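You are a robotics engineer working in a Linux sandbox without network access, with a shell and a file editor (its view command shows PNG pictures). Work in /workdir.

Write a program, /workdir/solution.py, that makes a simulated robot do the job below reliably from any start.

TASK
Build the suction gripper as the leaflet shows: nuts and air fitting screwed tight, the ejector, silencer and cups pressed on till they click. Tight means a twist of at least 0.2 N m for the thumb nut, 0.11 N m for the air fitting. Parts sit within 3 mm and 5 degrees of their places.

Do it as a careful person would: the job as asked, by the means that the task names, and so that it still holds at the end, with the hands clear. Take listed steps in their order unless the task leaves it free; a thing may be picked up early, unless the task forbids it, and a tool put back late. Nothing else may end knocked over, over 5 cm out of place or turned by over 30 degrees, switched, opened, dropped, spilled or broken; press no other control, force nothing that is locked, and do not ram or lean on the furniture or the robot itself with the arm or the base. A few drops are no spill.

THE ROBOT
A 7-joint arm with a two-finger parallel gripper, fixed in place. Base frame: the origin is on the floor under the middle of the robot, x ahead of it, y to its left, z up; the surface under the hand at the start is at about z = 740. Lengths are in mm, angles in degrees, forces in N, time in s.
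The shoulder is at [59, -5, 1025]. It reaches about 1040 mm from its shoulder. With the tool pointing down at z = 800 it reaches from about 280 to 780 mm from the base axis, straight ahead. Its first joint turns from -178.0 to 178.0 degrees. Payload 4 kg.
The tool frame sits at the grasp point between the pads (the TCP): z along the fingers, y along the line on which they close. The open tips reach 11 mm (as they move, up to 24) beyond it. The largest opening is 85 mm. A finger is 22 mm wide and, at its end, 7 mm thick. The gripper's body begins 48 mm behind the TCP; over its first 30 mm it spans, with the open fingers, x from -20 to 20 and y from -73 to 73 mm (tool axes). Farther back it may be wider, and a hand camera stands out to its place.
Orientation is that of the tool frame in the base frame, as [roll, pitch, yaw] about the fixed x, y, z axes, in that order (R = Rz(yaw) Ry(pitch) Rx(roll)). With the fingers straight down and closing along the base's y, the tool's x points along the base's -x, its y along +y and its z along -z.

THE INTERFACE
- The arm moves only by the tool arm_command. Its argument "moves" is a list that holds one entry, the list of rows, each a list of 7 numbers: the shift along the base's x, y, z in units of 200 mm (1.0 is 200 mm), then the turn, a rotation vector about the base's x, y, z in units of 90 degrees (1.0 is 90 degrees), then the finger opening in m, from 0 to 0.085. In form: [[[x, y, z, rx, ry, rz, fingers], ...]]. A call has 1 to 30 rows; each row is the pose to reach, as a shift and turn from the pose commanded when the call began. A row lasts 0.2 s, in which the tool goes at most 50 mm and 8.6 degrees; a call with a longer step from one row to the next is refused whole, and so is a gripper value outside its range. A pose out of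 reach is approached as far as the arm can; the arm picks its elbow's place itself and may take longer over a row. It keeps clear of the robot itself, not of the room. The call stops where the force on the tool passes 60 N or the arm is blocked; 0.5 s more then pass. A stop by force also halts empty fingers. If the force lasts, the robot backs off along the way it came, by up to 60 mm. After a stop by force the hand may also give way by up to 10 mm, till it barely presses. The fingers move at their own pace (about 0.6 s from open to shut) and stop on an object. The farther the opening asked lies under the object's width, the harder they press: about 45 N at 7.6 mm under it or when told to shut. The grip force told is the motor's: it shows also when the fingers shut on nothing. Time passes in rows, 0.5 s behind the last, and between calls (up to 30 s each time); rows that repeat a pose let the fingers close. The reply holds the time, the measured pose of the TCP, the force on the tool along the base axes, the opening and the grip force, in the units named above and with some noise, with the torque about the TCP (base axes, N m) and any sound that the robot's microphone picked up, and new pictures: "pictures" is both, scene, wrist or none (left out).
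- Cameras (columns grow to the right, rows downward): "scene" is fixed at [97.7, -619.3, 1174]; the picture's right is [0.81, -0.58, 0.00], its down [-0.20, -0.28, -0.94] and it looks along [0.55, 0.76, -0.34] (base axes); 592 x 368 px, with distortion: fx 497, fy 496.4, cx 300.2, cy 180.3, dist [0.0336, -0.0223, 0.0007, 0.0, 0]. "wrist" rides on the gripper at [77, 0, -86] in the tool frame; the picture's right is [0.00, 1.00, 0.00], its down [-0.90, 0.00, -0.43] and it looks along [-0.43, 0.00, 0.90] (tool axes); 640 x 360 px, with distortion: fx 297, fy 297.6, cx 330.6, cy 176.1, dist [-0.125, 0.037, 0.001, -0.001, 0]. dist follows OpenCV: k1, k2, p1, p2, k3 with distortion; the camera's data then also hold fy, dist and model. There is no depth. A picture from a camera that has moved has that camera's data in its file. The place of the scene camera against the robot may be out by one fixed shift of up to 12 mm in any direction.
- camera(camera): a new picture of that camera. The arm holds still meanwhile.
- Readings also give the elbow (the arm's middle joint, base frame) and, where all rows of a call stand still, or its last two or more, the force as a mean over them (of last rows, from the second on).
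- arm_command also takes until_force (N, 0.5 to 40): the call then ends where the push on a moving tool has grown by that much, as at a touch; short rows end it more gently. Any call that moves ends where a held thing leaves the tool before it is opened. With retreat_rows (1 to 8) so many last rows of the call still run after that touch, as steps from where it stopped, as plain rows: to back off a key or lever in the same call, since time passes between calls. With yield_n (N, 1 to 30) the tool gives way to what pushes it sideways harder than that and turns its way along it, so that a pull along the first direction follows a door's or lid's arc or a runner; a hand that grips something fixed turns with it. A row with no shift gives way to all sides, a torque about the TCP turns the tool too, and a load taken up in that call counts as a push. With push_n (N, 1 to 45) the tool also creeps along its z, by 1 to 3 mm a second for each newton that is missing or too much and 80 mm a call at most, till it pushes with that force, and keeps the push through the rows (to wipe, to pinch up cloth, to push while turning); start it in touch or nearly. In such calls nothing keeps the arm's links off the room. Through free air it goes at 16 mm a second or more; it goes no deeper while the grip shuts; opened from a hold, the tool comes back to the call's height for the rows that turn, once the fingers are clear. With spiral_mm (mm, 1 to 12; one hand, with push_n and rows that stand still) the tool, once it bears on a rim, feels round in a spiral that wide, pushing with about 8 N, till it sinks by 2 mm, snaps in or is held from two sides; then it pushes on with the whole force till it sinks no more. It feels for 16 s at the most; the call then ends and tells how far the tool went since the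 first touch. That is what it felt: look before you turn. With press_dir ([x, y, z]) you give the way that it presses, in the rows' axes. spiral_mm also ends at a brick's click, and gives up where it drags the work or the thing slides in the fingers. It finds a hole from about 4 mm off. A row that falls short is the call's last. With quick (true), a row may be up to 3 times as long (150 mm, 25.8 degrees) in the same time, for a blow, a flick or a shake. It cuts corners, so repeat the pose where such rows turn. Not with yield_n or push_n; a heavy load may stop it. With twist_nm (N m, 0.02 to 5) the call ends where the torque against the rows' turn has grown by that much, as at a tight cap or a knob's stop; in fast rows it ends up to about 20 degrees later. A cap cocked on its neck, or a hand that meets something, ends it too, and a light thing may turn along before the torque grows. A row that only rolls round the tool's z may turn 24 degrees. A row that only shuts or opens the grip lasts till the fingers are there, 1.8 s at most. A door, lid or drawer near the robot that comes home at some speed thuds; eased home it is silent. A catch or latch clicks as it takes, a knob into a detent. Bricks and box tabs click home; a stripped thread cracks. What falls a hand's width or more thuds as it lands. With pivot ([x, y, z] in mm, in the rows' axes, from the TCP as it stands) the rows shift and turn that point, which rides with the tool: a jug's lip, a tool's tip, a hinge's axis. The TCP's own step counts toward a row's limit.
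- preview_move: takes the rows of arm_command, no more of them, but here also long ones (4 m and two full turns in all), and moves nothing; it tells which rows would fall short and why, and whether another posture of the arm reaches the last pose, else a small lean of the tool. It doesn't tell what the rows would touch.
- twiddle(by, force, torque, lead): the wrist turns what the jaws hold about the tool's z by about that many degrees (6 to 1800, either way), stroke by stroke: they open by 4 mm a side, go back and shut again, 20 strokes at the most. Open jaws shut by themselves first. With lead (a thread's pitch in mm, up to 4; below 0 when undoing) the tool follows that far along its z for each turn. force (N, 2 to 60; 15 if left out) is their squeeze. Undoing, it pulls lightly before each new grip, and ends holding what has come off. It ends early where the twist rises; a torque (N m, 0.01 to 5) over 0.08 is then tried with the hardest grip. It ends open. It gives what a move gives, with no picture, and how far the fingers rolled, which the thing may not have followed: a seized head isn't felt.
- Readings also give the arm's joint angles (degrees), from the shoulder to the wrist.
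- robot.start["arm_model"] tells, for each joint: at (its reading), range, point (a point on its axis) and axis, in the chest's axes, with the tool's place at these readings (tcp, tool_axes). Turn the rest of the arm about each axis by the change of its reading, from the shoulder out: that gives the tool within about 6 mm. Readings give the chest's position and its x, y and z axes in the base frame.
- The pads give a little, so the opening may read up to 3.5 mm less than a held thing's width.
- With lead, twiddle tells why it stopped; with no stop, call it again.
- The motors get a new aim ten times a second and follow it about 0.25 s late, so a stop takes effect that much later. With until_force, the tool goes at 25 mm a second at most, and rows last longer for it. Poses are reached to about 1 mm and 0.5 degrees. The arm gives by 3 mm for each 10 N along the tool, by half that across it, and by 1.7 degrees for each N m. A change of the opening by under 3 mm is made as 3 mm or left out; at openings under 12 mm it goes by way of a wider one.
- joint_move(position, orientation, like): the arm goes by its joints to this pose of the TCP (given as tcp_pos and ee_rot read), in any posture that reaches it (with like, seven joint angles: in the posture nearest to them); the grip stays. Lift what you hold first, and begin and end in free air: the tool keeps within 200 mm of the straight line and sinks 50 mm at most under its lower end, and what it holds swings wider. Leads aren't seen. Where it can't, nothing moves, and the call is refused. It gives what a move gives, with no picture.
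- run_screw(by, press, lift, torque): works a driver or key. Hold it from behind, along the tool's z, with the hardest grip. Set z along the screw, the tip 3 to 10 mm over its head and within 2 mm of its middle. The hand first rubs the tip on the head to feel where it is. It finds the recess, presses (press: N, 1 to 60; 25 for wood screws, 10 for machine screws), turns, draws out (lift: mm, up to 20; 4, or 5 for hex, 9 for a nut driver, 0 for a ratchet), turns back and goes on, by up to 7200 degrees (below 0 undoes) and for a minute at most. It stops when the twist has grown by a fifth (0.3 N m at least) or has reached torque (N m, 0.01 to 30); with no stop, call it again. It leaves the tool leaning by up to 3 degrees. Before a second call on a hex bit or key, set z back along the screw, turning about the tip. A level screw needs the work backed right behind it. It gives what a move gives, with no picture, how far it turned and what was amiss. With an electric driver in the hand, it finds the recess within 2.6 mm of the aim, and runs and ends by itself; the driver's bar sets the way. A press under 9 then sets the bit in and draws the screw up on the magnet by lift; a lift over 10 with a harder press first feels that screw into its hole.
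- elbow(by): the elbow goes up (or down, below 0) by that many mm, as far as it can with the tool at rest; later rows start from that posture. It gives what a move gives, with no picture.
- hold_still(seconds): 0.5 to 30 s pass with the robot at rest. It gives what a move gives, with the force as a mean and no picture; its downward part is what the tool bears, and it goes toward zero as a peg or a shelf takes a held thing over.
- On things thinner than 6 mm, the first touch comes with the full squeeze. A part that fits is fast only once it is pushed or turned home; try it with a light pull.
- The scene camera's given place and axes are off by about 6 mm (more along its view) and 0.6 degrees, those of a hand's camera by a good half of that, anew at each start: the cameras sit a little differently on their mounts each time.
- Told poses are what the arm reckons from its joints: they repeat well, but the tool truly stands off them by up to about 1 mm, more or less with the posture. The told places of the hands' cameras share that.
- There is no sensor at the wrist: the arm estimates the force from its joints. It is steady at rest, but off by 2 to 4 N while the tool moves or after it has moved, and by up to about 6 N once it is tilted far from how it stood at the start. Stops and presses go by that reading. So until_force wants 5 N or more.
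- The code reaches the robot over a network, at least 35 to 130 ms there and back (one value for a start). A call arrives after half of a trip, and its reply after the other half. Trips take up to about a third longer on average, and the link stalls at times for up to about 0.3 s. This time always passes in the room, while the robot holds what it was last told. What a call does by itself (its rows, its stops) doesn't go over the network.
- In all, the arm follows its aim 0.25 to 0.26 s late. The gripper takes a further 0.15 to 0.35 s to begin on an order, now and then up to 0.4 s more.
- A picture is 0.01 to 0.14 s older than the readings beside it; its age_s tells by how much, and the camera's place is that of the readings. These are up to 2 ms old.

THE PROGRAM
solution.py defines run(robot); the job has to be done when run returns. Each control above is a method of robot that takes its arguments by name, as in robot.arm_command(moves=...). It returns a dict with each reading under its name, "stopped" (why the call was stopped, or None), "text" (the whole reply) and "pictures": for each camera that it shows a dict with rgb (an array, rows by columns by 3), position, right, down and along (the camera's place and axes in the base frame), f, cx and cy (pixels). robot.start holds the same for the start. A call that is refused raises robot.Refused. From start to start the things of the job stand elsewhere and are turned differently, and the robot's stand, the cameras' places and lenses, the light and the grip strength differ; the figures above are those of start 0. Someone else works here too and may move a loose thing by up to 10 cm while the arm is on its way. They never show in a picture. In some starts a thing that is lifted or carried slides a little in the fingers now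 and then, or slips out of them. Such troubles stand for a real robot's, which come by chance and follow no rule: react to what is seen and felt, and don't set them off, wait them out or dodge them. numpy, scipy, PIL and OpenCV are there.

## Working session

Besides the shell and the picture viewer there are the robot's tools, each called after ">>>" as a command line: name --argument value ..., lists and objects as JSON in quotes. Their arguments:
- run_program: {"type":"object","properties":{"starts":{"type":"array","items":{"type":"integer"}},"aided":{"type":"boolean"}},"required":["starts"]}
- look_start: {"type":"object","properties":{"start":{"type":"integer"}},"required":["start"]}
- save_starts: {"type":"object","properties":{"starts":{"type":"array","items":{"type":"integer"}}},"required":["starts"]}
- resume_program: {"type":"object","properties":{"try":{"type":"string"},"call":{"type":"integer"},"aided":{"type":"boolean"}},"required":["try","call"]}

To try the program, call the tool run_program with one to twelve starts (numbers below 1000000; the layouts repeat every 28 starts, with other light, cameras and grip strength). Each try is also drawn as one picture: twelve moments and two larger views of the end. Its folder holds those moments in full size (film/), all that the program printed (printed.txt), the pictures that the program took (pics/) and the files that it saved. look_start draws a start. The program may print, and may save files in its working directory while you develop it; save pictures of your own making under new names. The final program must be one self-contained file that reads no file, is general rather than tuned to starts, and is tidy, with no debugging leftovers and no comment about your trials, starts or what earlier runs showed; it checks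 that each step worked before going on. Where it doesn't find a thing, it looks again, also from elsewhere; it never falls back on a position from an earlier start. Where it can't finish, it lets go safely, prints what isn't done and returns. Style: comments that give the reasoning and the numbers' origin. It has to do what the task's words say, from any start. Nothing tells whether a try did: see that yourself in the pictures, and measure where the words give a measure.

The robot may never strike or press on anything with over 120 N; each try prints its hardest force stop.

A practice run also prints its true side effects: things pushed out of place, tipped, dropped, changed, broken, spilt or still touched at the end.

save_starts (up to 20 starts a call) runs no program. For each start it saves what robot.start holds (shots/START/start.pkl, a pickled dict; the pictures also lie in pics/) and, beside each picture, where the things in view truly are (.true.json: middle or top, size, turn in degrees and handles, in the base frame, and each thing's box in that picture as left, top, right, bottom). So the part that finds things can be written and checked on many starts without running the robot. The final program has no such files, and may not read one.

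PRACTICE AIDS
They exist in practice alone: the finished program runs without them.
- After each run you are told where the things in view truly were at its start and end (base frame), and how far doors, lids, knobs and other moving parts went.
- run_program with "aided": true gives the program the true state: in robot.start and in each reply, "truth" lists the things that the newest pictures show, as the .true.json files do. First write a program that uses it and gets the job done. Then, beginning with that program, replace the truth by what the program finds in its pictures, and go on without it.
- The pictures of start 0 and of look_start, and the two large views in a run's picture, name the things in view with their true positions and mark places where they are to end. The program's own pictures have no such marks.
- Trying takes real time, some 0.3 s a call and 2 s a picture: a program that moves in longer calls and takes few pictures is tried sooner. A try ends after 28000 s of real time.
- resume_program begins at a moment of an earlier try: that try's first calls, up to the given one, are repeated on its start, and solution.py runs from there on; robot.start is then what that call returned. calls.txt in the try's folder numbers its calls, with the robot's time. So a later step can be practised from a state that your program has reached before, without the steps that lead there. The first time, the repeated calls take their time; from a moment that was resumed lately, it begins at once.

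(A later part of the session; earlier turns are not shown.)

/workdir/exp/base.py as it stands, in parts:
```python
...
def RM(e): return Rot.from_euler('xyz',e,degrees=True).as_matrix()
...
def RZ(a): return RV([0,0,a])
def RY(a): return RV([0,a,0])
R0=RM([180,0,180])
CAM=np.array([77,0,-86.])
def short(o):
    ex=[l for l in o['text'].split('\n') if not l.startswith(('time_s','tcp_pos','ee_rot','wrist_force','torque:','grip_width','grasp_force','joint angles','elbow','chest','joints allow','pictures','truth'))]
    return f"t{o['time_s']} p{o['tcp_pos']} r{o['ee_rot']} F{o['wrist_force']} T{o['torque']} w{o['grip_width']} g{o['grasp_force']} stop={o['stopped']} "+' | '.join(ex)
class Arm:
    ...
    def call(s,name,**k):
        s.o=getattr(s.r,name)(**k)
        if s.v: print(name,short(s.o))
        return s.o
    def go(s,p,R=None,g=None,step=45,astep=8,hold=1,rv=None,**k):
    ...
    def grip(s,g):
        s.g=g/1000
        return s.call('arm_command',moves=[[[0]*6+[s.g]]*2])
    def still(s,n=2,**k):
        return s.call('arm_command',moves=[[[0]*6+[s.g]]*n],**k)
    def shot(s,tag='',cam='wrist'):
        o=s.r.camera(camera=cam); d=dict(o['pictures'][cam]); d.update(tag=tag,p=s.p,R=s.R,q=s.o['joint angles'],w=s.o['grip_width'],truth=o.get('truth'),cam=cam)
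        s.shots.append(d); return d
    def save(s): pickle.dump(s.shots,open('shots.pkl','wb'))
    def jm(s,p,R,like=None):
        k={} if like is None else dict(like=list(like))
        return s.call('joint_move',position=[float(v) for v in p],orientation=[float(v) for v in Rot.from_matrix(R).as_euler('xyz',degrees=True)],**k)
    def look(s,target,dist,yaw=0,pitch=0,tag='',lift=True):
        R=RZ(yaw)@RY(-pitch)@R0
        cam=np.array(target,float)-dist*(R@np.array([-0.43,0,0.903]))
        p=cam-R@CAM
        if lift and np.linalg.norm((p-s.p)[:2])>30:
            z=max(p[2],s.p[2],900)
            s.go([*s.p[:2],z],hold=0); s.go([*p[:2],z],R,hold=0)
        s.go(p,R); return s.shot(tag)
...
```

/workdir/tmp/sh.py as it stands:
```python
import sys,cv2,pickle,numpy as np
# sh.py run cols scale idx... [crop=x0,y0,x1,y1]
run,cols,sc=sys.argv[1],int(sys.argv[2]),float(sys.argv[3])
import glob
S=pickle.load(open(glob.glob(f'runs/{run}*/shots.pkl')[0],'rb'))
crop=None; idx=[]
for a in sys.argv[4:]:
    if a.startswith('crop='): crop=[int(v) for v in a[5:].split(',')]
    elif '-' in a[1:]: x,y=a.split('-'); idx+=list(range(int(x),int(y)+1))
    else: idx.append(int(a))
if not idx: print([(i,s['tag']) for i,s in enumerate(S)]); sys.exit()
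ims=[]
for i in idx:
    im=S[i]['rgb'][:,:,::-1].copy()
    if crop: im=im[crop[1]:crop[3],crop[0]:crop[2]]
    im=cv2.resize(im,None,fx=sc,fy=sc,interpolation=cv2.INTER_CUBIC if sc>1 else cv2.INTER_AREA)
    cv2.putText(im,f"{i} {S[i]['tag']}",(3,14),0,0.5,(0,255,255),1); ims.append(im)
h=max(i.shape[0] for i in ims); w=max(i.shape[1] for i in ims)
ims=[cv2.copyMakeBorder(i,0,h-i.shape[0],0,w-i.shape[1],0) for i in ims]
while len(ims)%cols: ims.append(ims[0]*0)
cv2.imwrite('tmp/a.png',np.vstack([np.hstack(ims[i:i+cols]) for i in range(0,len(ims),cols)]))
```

View /workdir/tmp/a.png

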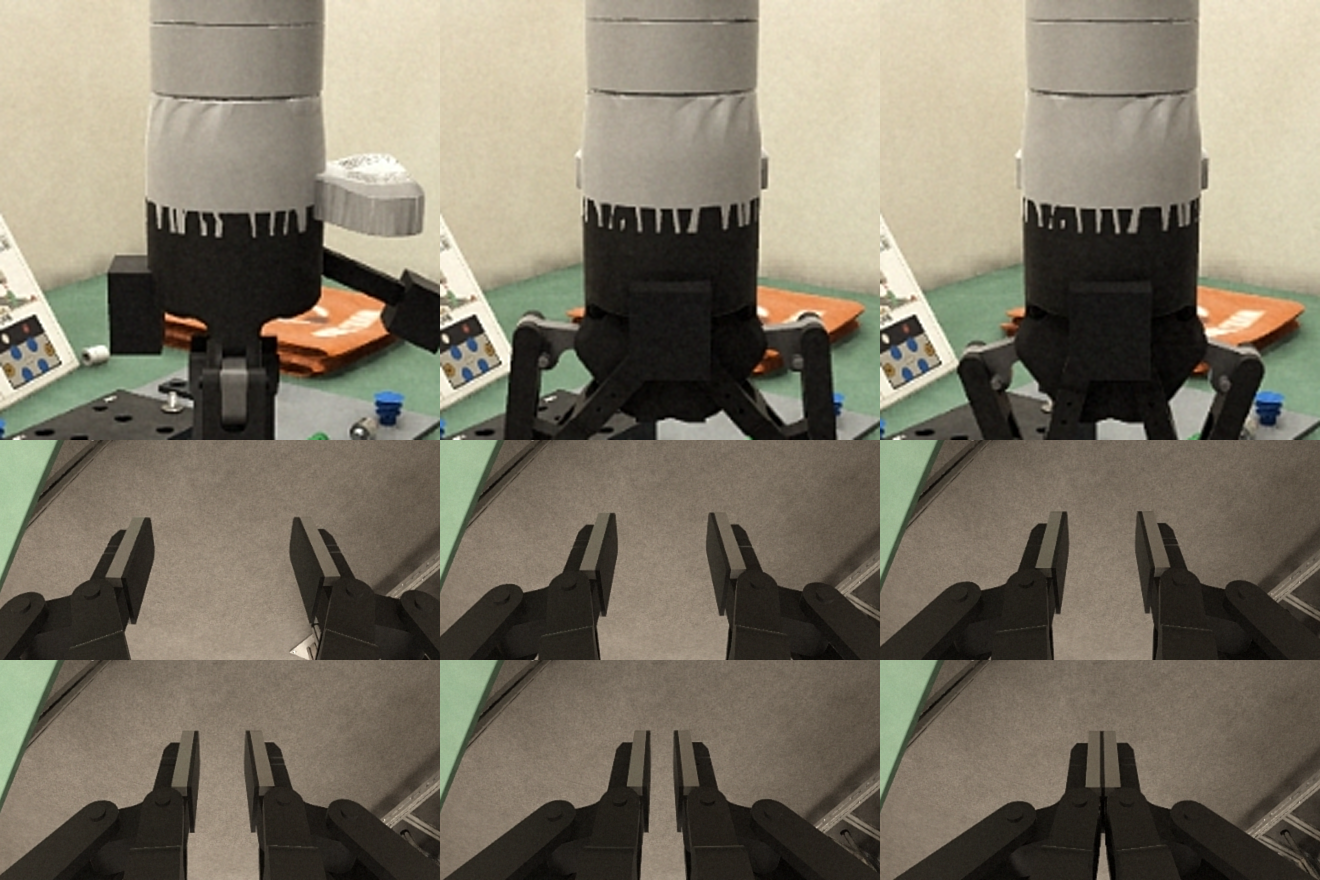

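```bash
cd /workdir; cat > tmp/cam.py <<'E'
import numpy as np,cv2,pickle,glob
from scipy.spatial.transform import Rotation as Rot
from scipy.optimize import least_squares
def load(run): return pickle.load(open(glob.glob(f'/workdir/runs/{run}*/shots.pkl')[0],'rb'))
def pose(s,c=None):
    R=np.array([s['right'],s['down'],s['along']]).T
    u,_,vt=np.linalg.svd(R); R=u@vt; p=np.array(s['position'],float)
    if c is not None and s.get('cam','wrist')=='wrist':
        p=p+R@c[:3]; R=R@Rot.from_rotvec(c[3:6],degrees=True).as_matrix()
    return p,R
def proj(s,X,c=None):
    p,R=pose(s,c); X=np.asarray(X,float); Y=(X-p)@R
    x=Y[...,0]/Y[...,2]; y=Y[...,1]/Y[...,2]; k1,k2,p1,p2,k3=s['dist']; r2=x*x+y*y
    k=1+k1*r2+k2*r2*r2
    return np.stack([s['f']*(x*k+2*p1*x*y+p2*(r2+2*x*x))+s['cx'], s['fy']*(y*k+p1*(r2+2*y*y)+2*p2*x*y)+s['cy']],-1)
def rays(s,uv,c=None):
    p,R=pose(s,c); K=np.array([[s['f'],0,s['cx']],[0,s['fy'],s['cy']],[0,0,1]])
    n=cv2.undistortPointsIter(np.asarray(uv,float).reshape(-1,1,2),K,np.array(s['dist'],float),None,None,(3,50,1e-9))[:,0]
    return p,np.c_[n,np.ones(len(n))]@R.T
def onz(s,uv,z,c=None):
    p,d=rays(s,uv,c); return p+d*((z-p[2])/d[:,2])[:,None]
def plane(s,o,e1,e2,r1,r2,res,c=None):
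    a=np.arange(r1[0],r1[1],res); b=np.arange(r2[0],r2[1],res)
    X=np.array(o,float)+a[None,:,None]*np.array(e1,float)+b[:,None,None]*np.array(e2,float)
    uv=proj(s,X,c).astype('f4'); return cv2.remap(s['rgb'][:,:,::-1].copy(),uv[...,0],uv[...,1],cv2.INTER_CUBIC)
def gridon(im,r1,r2,res,step=10,col=(0,255,255)):
    im=im.copy()
    for v in np.arange(np.ceil(r1[0]/step)*step,r1[1],step):
        x=int(round((v-r1[0])/res)); im[::6,min(x,im.shape[1]-1)]=col; cv2.putText(im,'%g'%v,(x+1,10),0,0.35,col,1)
    for v in np.arange(np.ceil(r2[0]/step)*step,r2[1],step):
        y=int(round((v-r2[0])/res)); im[min(y,im.shape[0]-1),::6]=col; cv2.putText(im,'%g'%v,(1,y-1),0,0.35,col,1)
    return im
E
cat > tmp/c1.py <<'E'
from cam import *
S=load('005')
M=np.array([604,180,785.])
ims=[]
for i in (0,1,2,3,4,5,6,7):
    im=plane(S[i],M,[0,-1,0],[-1,0,0],(-110,110),(-80,80),0.55)
    im=np.clip(im.astype(float)*2,0,255).astype('u1')
    ims.append(gridon(im,(-110,110),(-80,80),0.55,20))
ims.append(ims[0]*0)
cv2.imwrite('/workdir/tmp/a.png',np.vstack([np.hstack(ims[i:i+3]) for i in (0,3,6)]))
for s in S[:8]:
    p,R=pose(s); print(s['R'].T@(p-s['p']), Rot.from_matrix(s['R'].T@R).as_euler('xyz',degrees=True), s['age_s'])
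E
cd tmp; python3 c1.py
```

```text
[ 7.72997077e+01  8.44660674e-02 -8.62002787e+01] [-2.56655404e+01  2.77125781e-02  8.99924822e+01] 0.106
[ 77.59988181   0.13543748 -86.4       ] [-2.56271107e+01 -5.03552165e-02  8.99753683e+01] 0.103
[ 76.68981561   1.12110527 -86.29661236] [-25.48488299  -0.17171303  89.95251637] 0.119
[ 76.0440649    0.2276372  -86.13285305] [-2.53468543e+01 -5.39214227e-02  8.99270024e+01] 0.102
[ 75.95144085  -0.23540558 -85.96757073] [-2.53914542e+01  3.07615833e-02  8.99908116e+01] 0.094
[ 76.91403628  -0.42409994 -86.46676334] [-25.49506166   0.09409248  89.90582719] 0.1
[ 76.6365521    0.7664216  -86.24958829] [-2.53928060e+01 -7.78641758e-02  9.00491503e+01] 0.11
[ 76.85518674   0.862153   -85.92896463] [-2.54671011e+01 -4.41970008e-02  8.99462788e+01] 0.12
```

View /workdir/tmp/a.png

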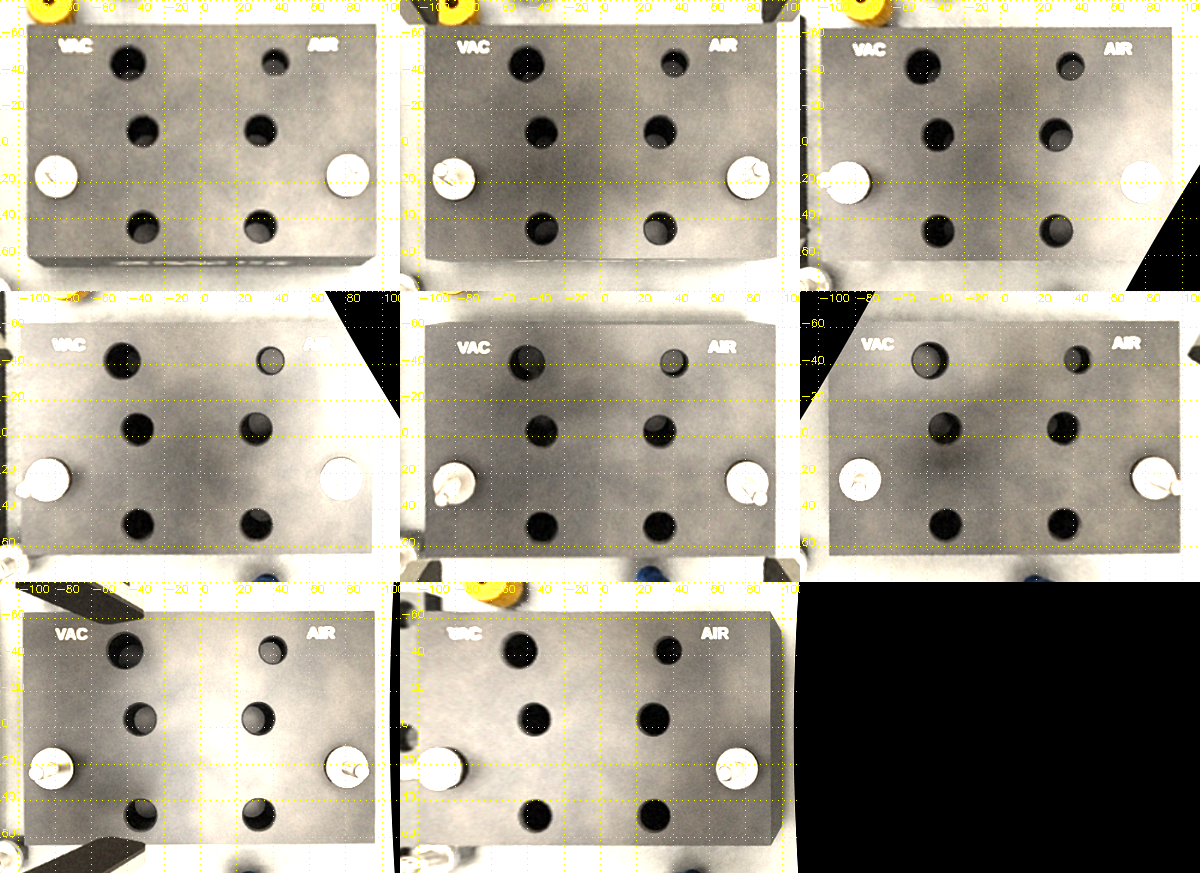

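```bash
cd /workdir/tmp; cat > c2.py <<'E'
from cam import *
from scipy.ndimage import map_coordinates as mc, gaussian_filter1d as gf
import sys
S=load('005')[:8]
H=np.array([[-32,4,9],[32,4,9],[-32,-48,9],[32,-48,9],[-40,41,10],[40,41,7.5]],float)
def W(m,uvz):
    a=np.radians(m[3]); R=np.array([[np.cos(a),-np.sin(a),0],[np.sin(a),np.cos(a),0],[0,0,1]])
    return uvz@R.T+m[:3]
def pts(H,L=95,B=63):
    P=[];N=[]
    t=np.linspace(0,2*np.pi,32,endpoint=False); n=np.c_[np.cos(t),np.sin(t),0*t]
    for u,v,r in H: P.append(n*r+[u,v,0]); N.append(n)
    return np.vstack(P),np.vstack(N)
def run(mode):
    SS=[dict(s) for s in S]
    if mode=='tcp':
        Rm=Rot.from_euler('xyz',[-25.47,0,90],degrees=True).as_matrix()
        for s in SS:
            s['position']=s['p']+s['R']@[76.7,0.2,-86.2]; R=s['R']@Rm; s['right'],s['down'],s['along']=R.T
    x=np.r_[604,180,785,-90,np.zeros(6),H.ravel(),0]
    for it,rng in enumerate((5,4,2.5,1.5,1,1)):
        obs=[]
        P,N=pts(x[10:28].reshape(6,3))
        for s in SS:
            g=np.log(s['rgb'].astype(float).mean(2)+10)
            t=np.linspace(-rng,rng,41)
            X=W(x[:4],P[:,None]+N[:,None]*t[None,:,None]); uv=proj(s,X,x[4:10])
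            pr=mc(s['rgb'].astype(float).mean(2),[uv[...,1],uv[...,0]],order=3,mode='nearest')
            d=np.gradient(gf(pr,0.3/(t[1]-t[0]),axis=1),axis=1); k=d.argmax(1)
            ok=(k>0)&(k<40)&(d.max(1)/(t[1]-t[0])>8)
            e=uv[np.arange(len(k)),k]; obs.append((ok,e))
        def f(x):
            r=[]; HH=x[10:28].reshape(6,3)
            for s,(ok,e) in zip(SS,obs):
                X=onz(s,e,x[2],x[4:10]); C=W(x[:4],np.c_[HH[:,:2],np.zeros(6)])
                r.append((np.linalg.norm(X-np.repeat(C,32,0),axis=1)-np.repeat(HH[:,2],32))[ok])
            w=100 if it<3 else 0.01
            r.append((HH-H).ravel()*w); r.append([(HH[:4,0].sum())*10,(HH[:4,1].sum()+88)*10,(HH[0,1]+HH[2,1]-HH[1,1]-HH[3,1])*10])
            return np.concatenate(r)
        o=least_squares(f,x,loss='soft_l1',f_scale=0.2); x=o.x
    print(mode,x[:10].round(2),'med',np.median(abs(o.fun)).round(3),'rms',np.sqrt(np.mean(o.fun**2)).round(3)); print(x[10:28].reshape(6,3).round(2))
    for s,(ok,e) in zip(SS,obs):
        HH=x[10:28].reshape(6,3); X=onz(s,e,x[2],x[4:10]); C=np.repeat(W(x[:4],np.c_[HH[:,:2],np.zeros(6)]),32,0); d=X-C; n=d/np.linalg.norm(d,axis=1)[:,None]
        r=np.linalg.norm(d,axis=1)-np.repeat(HH[:,2],32); print(s['tag'],np.linalg.lstsq(n[ok,:2],r[ok],rcond=None)[0].round(2),end=' ')
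    print()
run('cam'); run('tcp')
E
python3 c2.py
```

```text
cam [ 6.0511e+02  1.7989e+02  7.8807e+02 -8.9980e+01 -1.8300e+00 -5.0000e-02
 -2.0000e-01  2.5000e-01  4.3000e-01  2.6000e-01] med 0.202 rms 0.263
[[-32.06   4.04   8.93]
 [ 32.     4.03   9.08]
 [-31.99 -48.04   9.04]
 [ 32.05 -48.03   9.1 ]
 [-40.    41.02   9.91]
 [ 39.88  41.09   7.73]]
man [-0.01 -0.07] man0 [-0.06 -0.17] man60 [-0.19  0.08] man120 [0.14 0.24] man180 [-0.06  0.01] man240 [ 0.25 -0.03] manTop [ 0.24 -0.05] manObl [-0.26 -0.08] 
tcp [ 6.0543e+02  1.7980e+02  7.8841e+02 -8.9550e+01 -1.6400e+00 -1.5700e+00
  4.1000e-01 -1.7000e-01  4.1000e-01 -2.3000e-01] med 0.145 rms 0.225
[[-31.97   3.95   8.95]
 [ 31.89   3.92   9.06]
 [-31.84 -47.95   8.99]
 [ 31.92 -47.92   9.06]
 [-39.96  40.84   9.98]
 [ 39.76  40.83   7.73]]
man [-0.06 -0.05] man0 [-0.06  0.01] man60 [-0.12 -0.07] man120 [0.04 0.17] man180 [-0.03 -0.07] man240 [ 0.13 -0.02] manTop [ 0.17 -0.03] manObl [-0.03 -0.02] 
```

```bash
cd /workdir/tmp; cat > c3.py <<'E'
from cam import *
S=load('005')
ims=[]
def br(im): return (255*(im/255.)**0.55).astype('u1')
s=S[15]; im=plane(s,s['p'],s['R'][:,0],s['R'][:,2],(-80,130),(-200,40),0.45); ims.append(gridon(br(im),(-80,130),(-200,40),0.45,20))
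for i in (16,21):
  s=S[i]; im=plane(s,s['p'],s['R'][:,1],s['R'][:,2],(-90,90),(-200,40),0.45); ims.append(gridon(br(im),(-90,90),(-200,40),0.45,20))
top=np.hstack(ims)
c=np.array([-1.83,-0.05,-0.2,0.25,0.43,0.26])
ims=[]
for i in (18,22,28):
  s=S[i]; im=plane(s,s['p']+s['R'][:,0]*11,s['R'][:,1],s['R'][:,2],(-60,60),(-45,35),0.285,c); ims.append(gridon(br(im),(-60,60),(-45,35),0.285,10))
b=np.hstack(ims); b=cv2.copyMakeBorder(b,0,0,0,max(0,top.shape[1]-b.shape[1]),0)[:,:top.shape[1]]
cv2.imwrite('a.png',np.vstack([top,b]))
E
python3 c3.py
```

```text
(no output)
```

View /workdir/tmp/a.png

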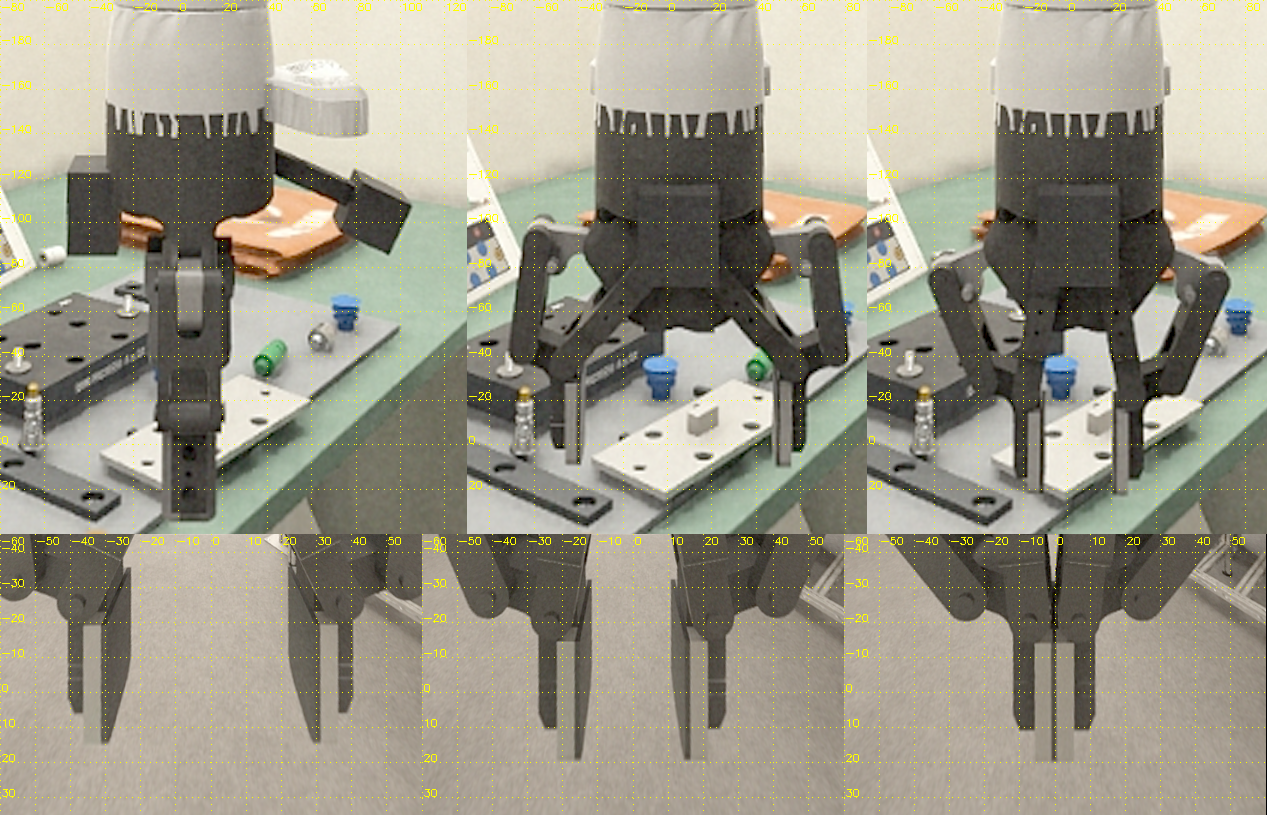

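```bash
cd /workdir
cat > exp/e2.py <<'E'
def run(robot):
    a=Arm(robot)
    def rel(o):
        w=o['pictures']['wrist']; R=RM(o['ee_rot']); return (R.T@(w['position']-o['tcp_pos'])).round(2), (w['position']-o['tcp_pos']).round(2)
    a.go([560,180,980],RZ(90)@R0)
    for yaw in (180,240,120):
        o=a.go([604,180,900],RZ(yaw)@R0,pictures='wrist'); print(short(o),rel(o))
        for k in range(2):
            o=a.still(2,pictures='wrist'); print('   ',o['tcp_pos'],o['ee_rot'],rel(o))
    a.go([604,160,830],RZ(180)@R0,g=0); a.grip(0); a.v=True
    a.go([604,160,800],until_force=6); a.still(3)
    a.go(a.p+[0,0,1]); a.go(a.p+[0,0,1]); a.go(a.p+[0,0,1]); a.v=False
    a.go([604,160,880]); a.go([620,390,880]); a.go([620,390,785]); a.v=True
    a.go([620,390,760],until_force=6); a.still(3)
    a.go(a.p+[0,0,1]); a.go(a.p+[0,0,1]); a.go(a.p+[0,0,1]);a.v=False
    a.go([620,390,900],g=85)
    a.call('elbow',by=300); print(short(a.o),a.o['joint angles'])
    def side(T,az,el,dist,tag):
        # camera on the upper side of a leaning hand, seeing T at the top middle of the picture
        R=RZ(az)@RY(-el)@RZ(180)@R0
        d=R@np.array([0.05,0,1.]); cam=np.array(T,float)-d*dist; p=cam-R@CAM
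        a.go([*a.p[:2],max(a.p[2],900)],hold=0); a.go([*p[:2],900],R,hold=0); a.go(p,R,hold=3); a.shot(tag); print(tag,p,short(a.o))
    a.go([560,300,920],RZ(200)@R0)
    for T,tag in (([563,396,779],'stem'),([653,451,757],'nut'),([525,449,757],'filter')):
        for az,el in ((0,40),(60,40)):
            a.look(T,175,az+40,el-25,tag) if False else None
    a.go([560,300,920],RZ(100)@R0)
    a.look([563,396,779],135,80,30,'stem'); a.look([563,396,779],135,140,30,'stem2')
    a.look([653,451,757],150,80,25,'nut'); a.look([590,452,757],150,80,25,'filt')
    a.look([504,551,749],140,70,20,'stems')
    a.look([531,549,749],140,130,10,'stems')
    a.look([504,180,765],150,100,0,'x')
    a.look([434,-80,765],140,30,25,'cup'); a.look([434,-80,765],140,-60,30,'cup')
    a.look([838,-69,752],170,-30,20,'sil'); 
    a.look([420,200,770],150,60,30,'plate')
    a.look([604,260,790],150,100,30,'stud')
    a.go([*a.p[:2],950])
    a.save()
E
cat exp/base.py exp/e2.py > solution.py
```

```text
(no output)
```

>>> run_program --starts '[14]' --aided true

```text
start 14: the program ran to its end; ended at 105 s after 72 calls; force stops 0; side effects: none; picture: runs/006_start14/film.png
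truly, at the start (base frame, mm): gripper manifold middle [604.0, 180.0, 778.0], turned -90.0 degrees; bronze filter middle [590.0, 452.0, 757.0], turned -23.0 degrees; cup stem middle [522.0, 304.0, 779.0], turned -158.0 degrees; bronze filter middle [689.0, 405.0, 757.0], turned -170.0 degrees; cup stem middle [477.0, 554.0, 749.0], turned -165.0 degrees; bronze filter middle [525.0, 449.0, 757.0], turned -60.0 degrees; cup stem middle [563.0, 396.0, 779.0], turned -11.0 degrees; bronze filter middle [398.0, 374.0, 757.0], turned 32.0 degrees; cup stem middle [531.0, 549.0, 749.0], turned 175.0 degrees; clamp plate middle [420.0, 200.0, 770.0], turned 85.0 degrees; thumb nut middle [698.0, 270.0, 757.0], turned -38.0 degrees; thumb nut middle [653.0, 451.0, 757.0], turned -165.0 degrees; air fitting middle [432.0, -20.0, 761.0], turned 4.0 degrees; ejector cartridge middle [449.0, 52.0, 761.0], turned 11.0 degrees; silencer middle [838.0, -69.0, 752.0], turned 169.0 degrees; suction cup middle [719.0, 223.0, 765.0], turned 91.0 degrees
truly, at the end (base frame, mm): gripper manifold middle [604.0, 180.0, 778.0], turned -90.0 degrees; bronze filter middle [590.0, 452.0, 757.0], turned -23.0 degrees; cup stem middle [522.0, 304.0, 779.0], turned -158.0 degrees; bronze filter middle [689.0, 405.0, 757.0], turned -170.0 degrees; cup stem middle [477.0, 554.0, 749.0], turned -165.0 degrees; bronze filter middle [525.0, 449.0, 757.0], turned -60.0 degrees; cup stem middle [563.0, 396.0, 779.0], turned -11.0 degrees; bronze filter middle [398.0, 374.0, 757.0], turned 32.0 degrees; cup stem middle [531.0, 549.0, 749.0], turned 175.0 degrees; clamp plate middle [420.0, 200.0, 770.0], turned 85.0 degrees; thumb nut middle [698.0, 270.0, 757.0], turned -38.0 degrees; thumb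 nut middle [653.0, 451.0, 757.0], turned -165.0 degrees; air fitting middle [432.0, -20.0, 761.0], turned 4.0 degrees; ejector cartridge middle [449.0, 52.0, 761.0], turned 11.0 degrees; silencer middle [838.0, -69.0, 752.0], turned 169.0 degrees; suction cup middle [719.0, 223.0, 765.0], turned 91.0 degrees
array([37.5, 66.8, 86.2]))
t16.9 p[604.5, 180.2, 899.6] r[180.0, 0.0, -60.2] F[0.6, -2.7, 0.2] T[0.28, 0.02, -0.08] w85.2 g0.1 stop=None  (array([ 76.17,   0.41, -86.  ]), array([ 37.5, -66.3,  86. ]))
    [604.5, 180.1, 899.5] [180.0, 0.0, -60.1] (array([ 76.13,   0.4 , -86.  ]), array([ 37.6, -66.2,  86. ]))
    [604.5, 180.1, 899.6] [180.0, 0.0, -60.1] (array([ 76.13,   0.4 , -86.  ]), array([ 37.6, -66.2,  86. ]))
arm_command t24.0 p[603.8, 160.0, 812.0] r[-180.0, 0.1, 0.2] F[-1.8, -1.2, 1.4] T[0.28, -0.12, 0.14] w0.0 g27.0 stop=stopped in row 1: the force on the tool changed by as much as was asked; the commanded pose now lies on the row's line, as far along as the tool got stopped in row 1: the force on the tool changed by as much as was asked; the commanded pose now lies on the row's line, as far along as the tool got
arm_command t25.2 p[604.0, 160.0, 812.0] r[-180.0, 0.0, 0.2] F[-1.0, -1.2, 0.8] T[0.28, -0.1, 0.15] w0.0 g26.8 stop=None mean force: [-1.11, -1.22, 0.88]
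arm_command t26.2 p[603.8, 159.9, 813.3] r[-180.0, 0.0, 0.2] F[0.2, -2.3, 0.7] T[0.46, 0.05, 0.05] w0.0 g26.6 stop=None 
arm_command t27.2 p[604.0, 160.0, 814.1] r[-180.0, 0.0, 0.2] F[-0.2, -1.5, -0.1] T[0.26, 0.03, -0.02] w0.0 g26.5 stop=None 
arm_command t28.2 p[603.9, 160.0, 815.4] r[-180.0, 0.0, 0.2] F[0.0, -0.7, 0.4] T[0.13, 0.07, -0.11] w0.0 g26.3 stop=None 
arm_command t34.3 p[619.6, 389.4, 774.1] r[179.9, 0.1, 0.2] F[-0.3, -1.6, 1.2] T[0.16, 0.03, 0.05] w0.0 g27.4 stop=stopped in row 1: the force on the tool changed by as much as was asked; the commanded pose now lies on the row's line, as far along as the tool got stopped in row 1: the force on the tool changed by as much as was asked; the commanded pose now lies on the row's line, as far along as the tool got
arm_command t35.5 p[620.5, 390.1, 774.1] r[-180.0, 0.0, 0.2] F[0.5, -1.5, 0.8] T[0.19, 0.01, 0.07] w0.0 g26.4 stop=None mean force: [0.51, -1.45, 0.73]
arm_command t36.5 p[620.4, 390.2, 775.3] r[-180.0, 0.0, 0.2] F[0.3, -0.7, -0.4] T[0.07, -0.01, 0.01] w0.0 g26.4 stop=None 
arm_command t37.5 p[620.6, 390.3, 776.4] r[-180.0, 0.0, 0.2] F[-0.3, -0.9, 0.3] T[0.01, -0.07, 0.01] w0.0 g26.4 stop=None 
arm_command t38.5 p[620.3, 390.2, 777.4] r[-180.0, 0.0, 0.2] F[0.0, -0.3, -0.2] T[-0.05, -0.02, -0.05] w0.0 g26.4 stop=None 
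t41.4 p[619.9, 390.2, 899.7] r[-180.0, 0.1, 0.1] F[1.1, -0.5, -0.1] T[0.07, 0.1, -0.09] w85.2 g0.0 stop=None out of reach, approached as far as the arm can: row 1 [33.6, 61.4, -4.6, 31.9, 4.0, 86.8, -35.9]
```

```bash
cd /workdir; cat runs/006*/printed.txt | cut -c1-260; python3 tmp/sh.py 006 3 0.66 0-11
```

```text
t6.4 p[603.9, 179.9, 900.7] r[-179.8, 0.0, -0.4] F[1.2, -1.4, 0.6] T[0.18, 0.08, 0.0] w85.2 g0.0 stop=None  (array([ 76.1 ,  -0.33, -86.4 ]), array([76.1, -0.5, 86.4]))
    [603.9, 180.0, 900.9] [-179.8, -0.1, -0.5] (array([ 76.15,  -0.36, -86.37]), array([76. , -0.6, 86.5]))
    [603.8, 179.9, 900.8] [-179.8, -0.1, -0.5] (array([ 76.25,  -0.47, -86.27]), array([76.1, -0.5, 86.4]))
t10.8 p[603.8, 179.8, 899.9] r[180.0, 0.0, 60.2] F[1.3, -0.2, 0.0] T[0.08, 0.1, -0.04] w85.2 g0.1 stop=None  (array([ 76.6 ,  -0.66, -86.2 ]), array([37.5, 66.8, 86.2]))
    [603.5, 180.3, 900.4] [180.0, 0.0, 60.2] (array([ 76.6 ,  -0.66, -86.2 ]), array([37.5, 66.8, 86.2]))
    [603.5, 180.3, 900.3] [180.0, 0.0, 60.2] (array([ 76.6 ,  -0.66, -86.2 ]), array([37.5, 66.8, 86.2]))
t16.9 p[604.5, 180.2, 899.6] r[180.0, 0.0, -60.2] F[0.6, -2.7, 0.2] T[0.28, 0.02, -0.08] w85.2 g0.1 stop=None  (array([ 76.17,   0.41, -86.  ]), array([ 37.5, -66.3,  86. ]))
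    [604.5, 180.1, 899.5] [180.0, 0.0, -60.1] (array([ 76.13,   0.4 , -86.  ]), array([ 37.6, -66.2,  86. ]))
    [604.5, 180.1, 899.6] [180.0, 0.0, -60.1] (array([ 76.13,   0.4 , -86.  ]), array([ 37.6, -66.2,  86. ]))
arm_command t24.0 p[603.8, 160.0, 812.0] r[-180.0, 0.1, 0.2] F[-1.8, -1.2, 1.4] T[0.28, -0.12, 0.14] w0.0 g27.0 stop=stopped in row 1: the force on the tool changed by as much as was asked; the commanded pose now lies on the row's line, as far along as the too
arm_command t25.2 p[604.0, 160.0, 812.0] r[-180.0, 0.0, 0.2] F[-1.0, -1.2, 0.8] T[0.28, -0.1, 0.15] w0.0 g26.8 stop=None mean force: [-1.11, -1.22, 0.88]
arm_command t26.2 p[603.8, 159.9, 813.3] r[-180.0, 0.0, 0.2] F[0.2, -2.3, 0.7] T[0.46, 0.05, 0.05] w0.0 g26.6 stop=None 
arm_command t27.2 p[604.0, 160.0, 814.1] r[-180.0, 0.0, 0.2] F[-0.2, -1.5, -0.1] T[0.26, 0.03, -0.02] w0.0 g26.5 stop=None 
arm_command t28.2 p[603.9, 160.0, 815.4] r[-180.0, 0.0, 0.2] F[0.0, -0.7, 0.4] T[0.13, 0.07, -0.11] w0.0 g26.3 stop=None 
arm_command t34.3 p[619.6, 389.4, 774.1] r[179.9, 0.1, 0.2] F[-0.3, -1.6, 1.2] T[0.16, 0.03, 0.05] w0.0 g27.4 stop=stopped in row 1: the force on the tool changed by as much as was asked; the commanded pose now lies on the row's line, as far along as the tool 
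arm_command t35.5 p[620.5, 390.1, 774.1] r[-180.0, 0.0, 0.2] F[0.5, -1.5, 0.8] T[0.19, 0.01, 0.07] w0.0 g26.4 stop=None mean force: [0.51, -1.45, 0.73]
arm_command t36.5 p[620.4, 390.2, 775.3] r[-180.0, 0.0, 0.2] F[0.3, -0.7, -0.4] T[0.07, -0.01, 0.01] w0.0 g26.4 stop=None 
arm_command t37.5 p[620.6, 390.3, 776.4] r[-180.0, 0.0, 0.2] F[-0.3, -0.9, 0.3] T[0.01, -0.07, 0.01] w0.0 g26.4 stop=None 
arm_command t38.5 p[620.3, 390.2, 777.4] r[-180.0, 0.0, 0.2] F[0.0, -0.3, -0.2] T[-0.05, -0.02, -0.05] w0.0 g26.4 stop=None 
t41.4 p[619.9, 390.2, 899.7] r[-180.0, 0.1, 0.1] F[1.1, -0.5, -0.1] T[0.07, 0.1, -0.09] w85.2 g0.0 stop=None out of reach, approached as far as the arm can: row 1 [33.6, 61.4, -4.6, 31.9, 4.0, 86.8, -35.9]
```

View /workdir/tmp/a.png

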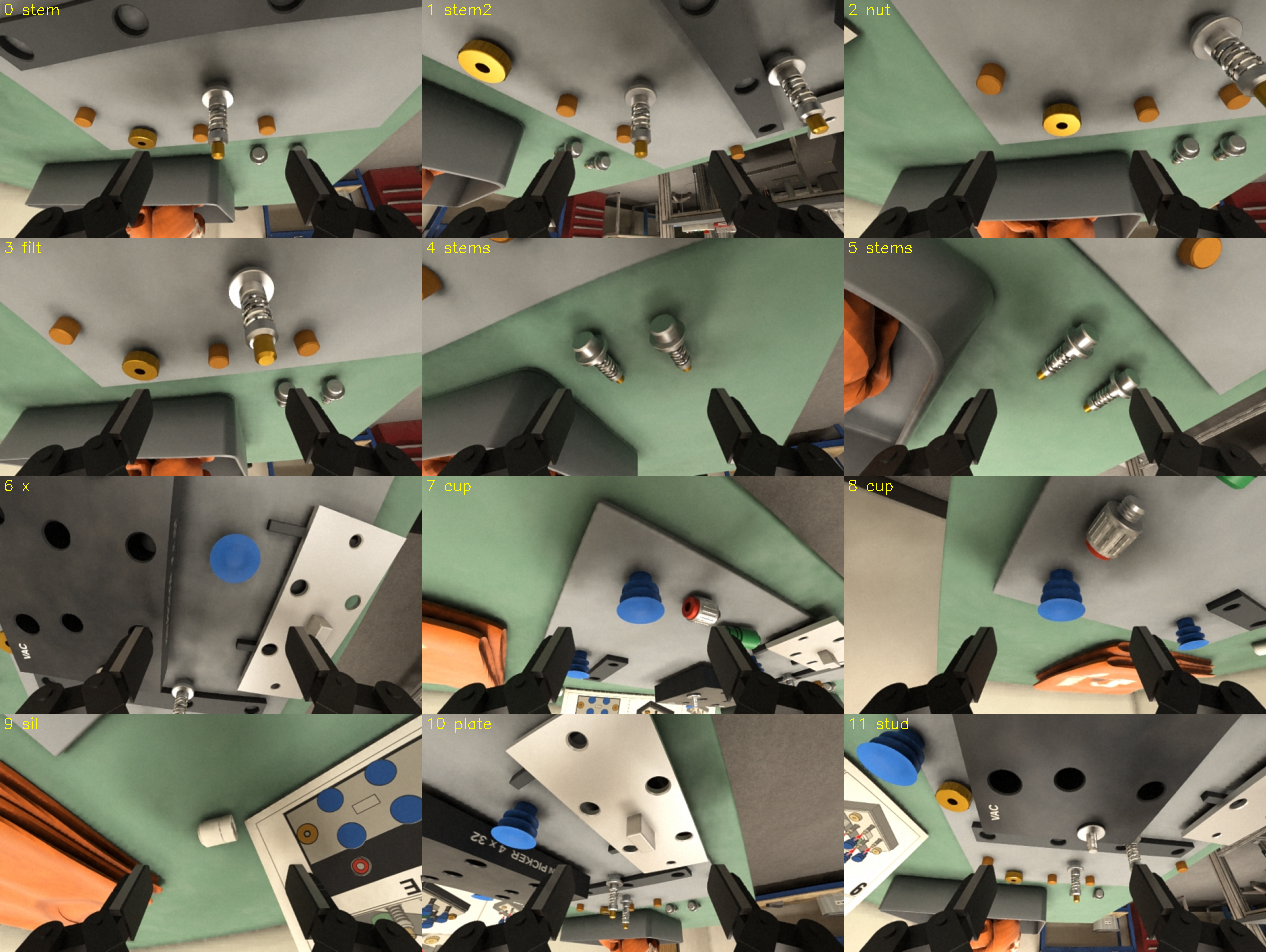

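```bash
cd /workdir/tmp; cat >> cam.py <<'E'
RMOUNT=Rot.from_euler('xyz',[-25.47,0,90],degrees=True).as_matrix()
def tcpmode(S):
    for s in S:
        if s['cam']=='wrist':
            s['position']=s['p']+s['R']@[76.7,0.2,-86.2]; s['right'],s['down'],s['along']=(s['R']@RMOUNT).T
    return S
E
cat > c4.py <<'E'
from cam import *
A=tcpmode(load('005'));B=tcpmode(load('006'))
c=np.array([-1.64,-1.57,0.41,-0.17,0.41,-0.23])
off=np.array([1.4,-0.2,0.3])
def ax(yaw,el=0): a,e=np.radians([yaw,el]); return np.array([np.cos(a)*np.cos(e),np.sin(a)*np.cos(e),np.sin(e)])
Z=np.array([0,0,1.])
items=[(B[0],[563,396,779],Z),(B[3],[563,396,779],Z),(B[5],[531,549,749],ax(85,-9)),(A[9],[449,52,761],ax(101)),(A[10],[432,-20,761],ax(-86)),(B[8],[434,-80,765],Z),(B[9],[838,-69,752],ax(79)),(B[2],[653,451,757],Z),(B[11],[582,260,798],Z),(B[10],[420,200,770],Z)]
ims=[]
for s,C,a in items:
    C=np.array(C)+off; p,_=pose(s,c); e=np.cross(a,C-p); e/=np.linalg.norm(e)
    print(round(np.degrees(np.arcsin(np.dot(a,(p-C)/np.linalg.norm(p-C)))),1),round(np.linalg.norm(p-C)))
    im=plane(s,C,e,-a,(-20,20),(-38,38),0.15,c); ims.append(gridon(im,(-20,20),(-38,38),0.15,5))
cv2.imwrite('a.png',np.vstack([np.hstack(ims[:5]),np.hstack(ims[5:])]))
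E
python3 c4.py
```

```text
33.7 135
50.7 92
-31.9 139
-6.1 135
5.5 135
33.7 140
12.9 170
38.9 149
30.4 149
34.0 150
```

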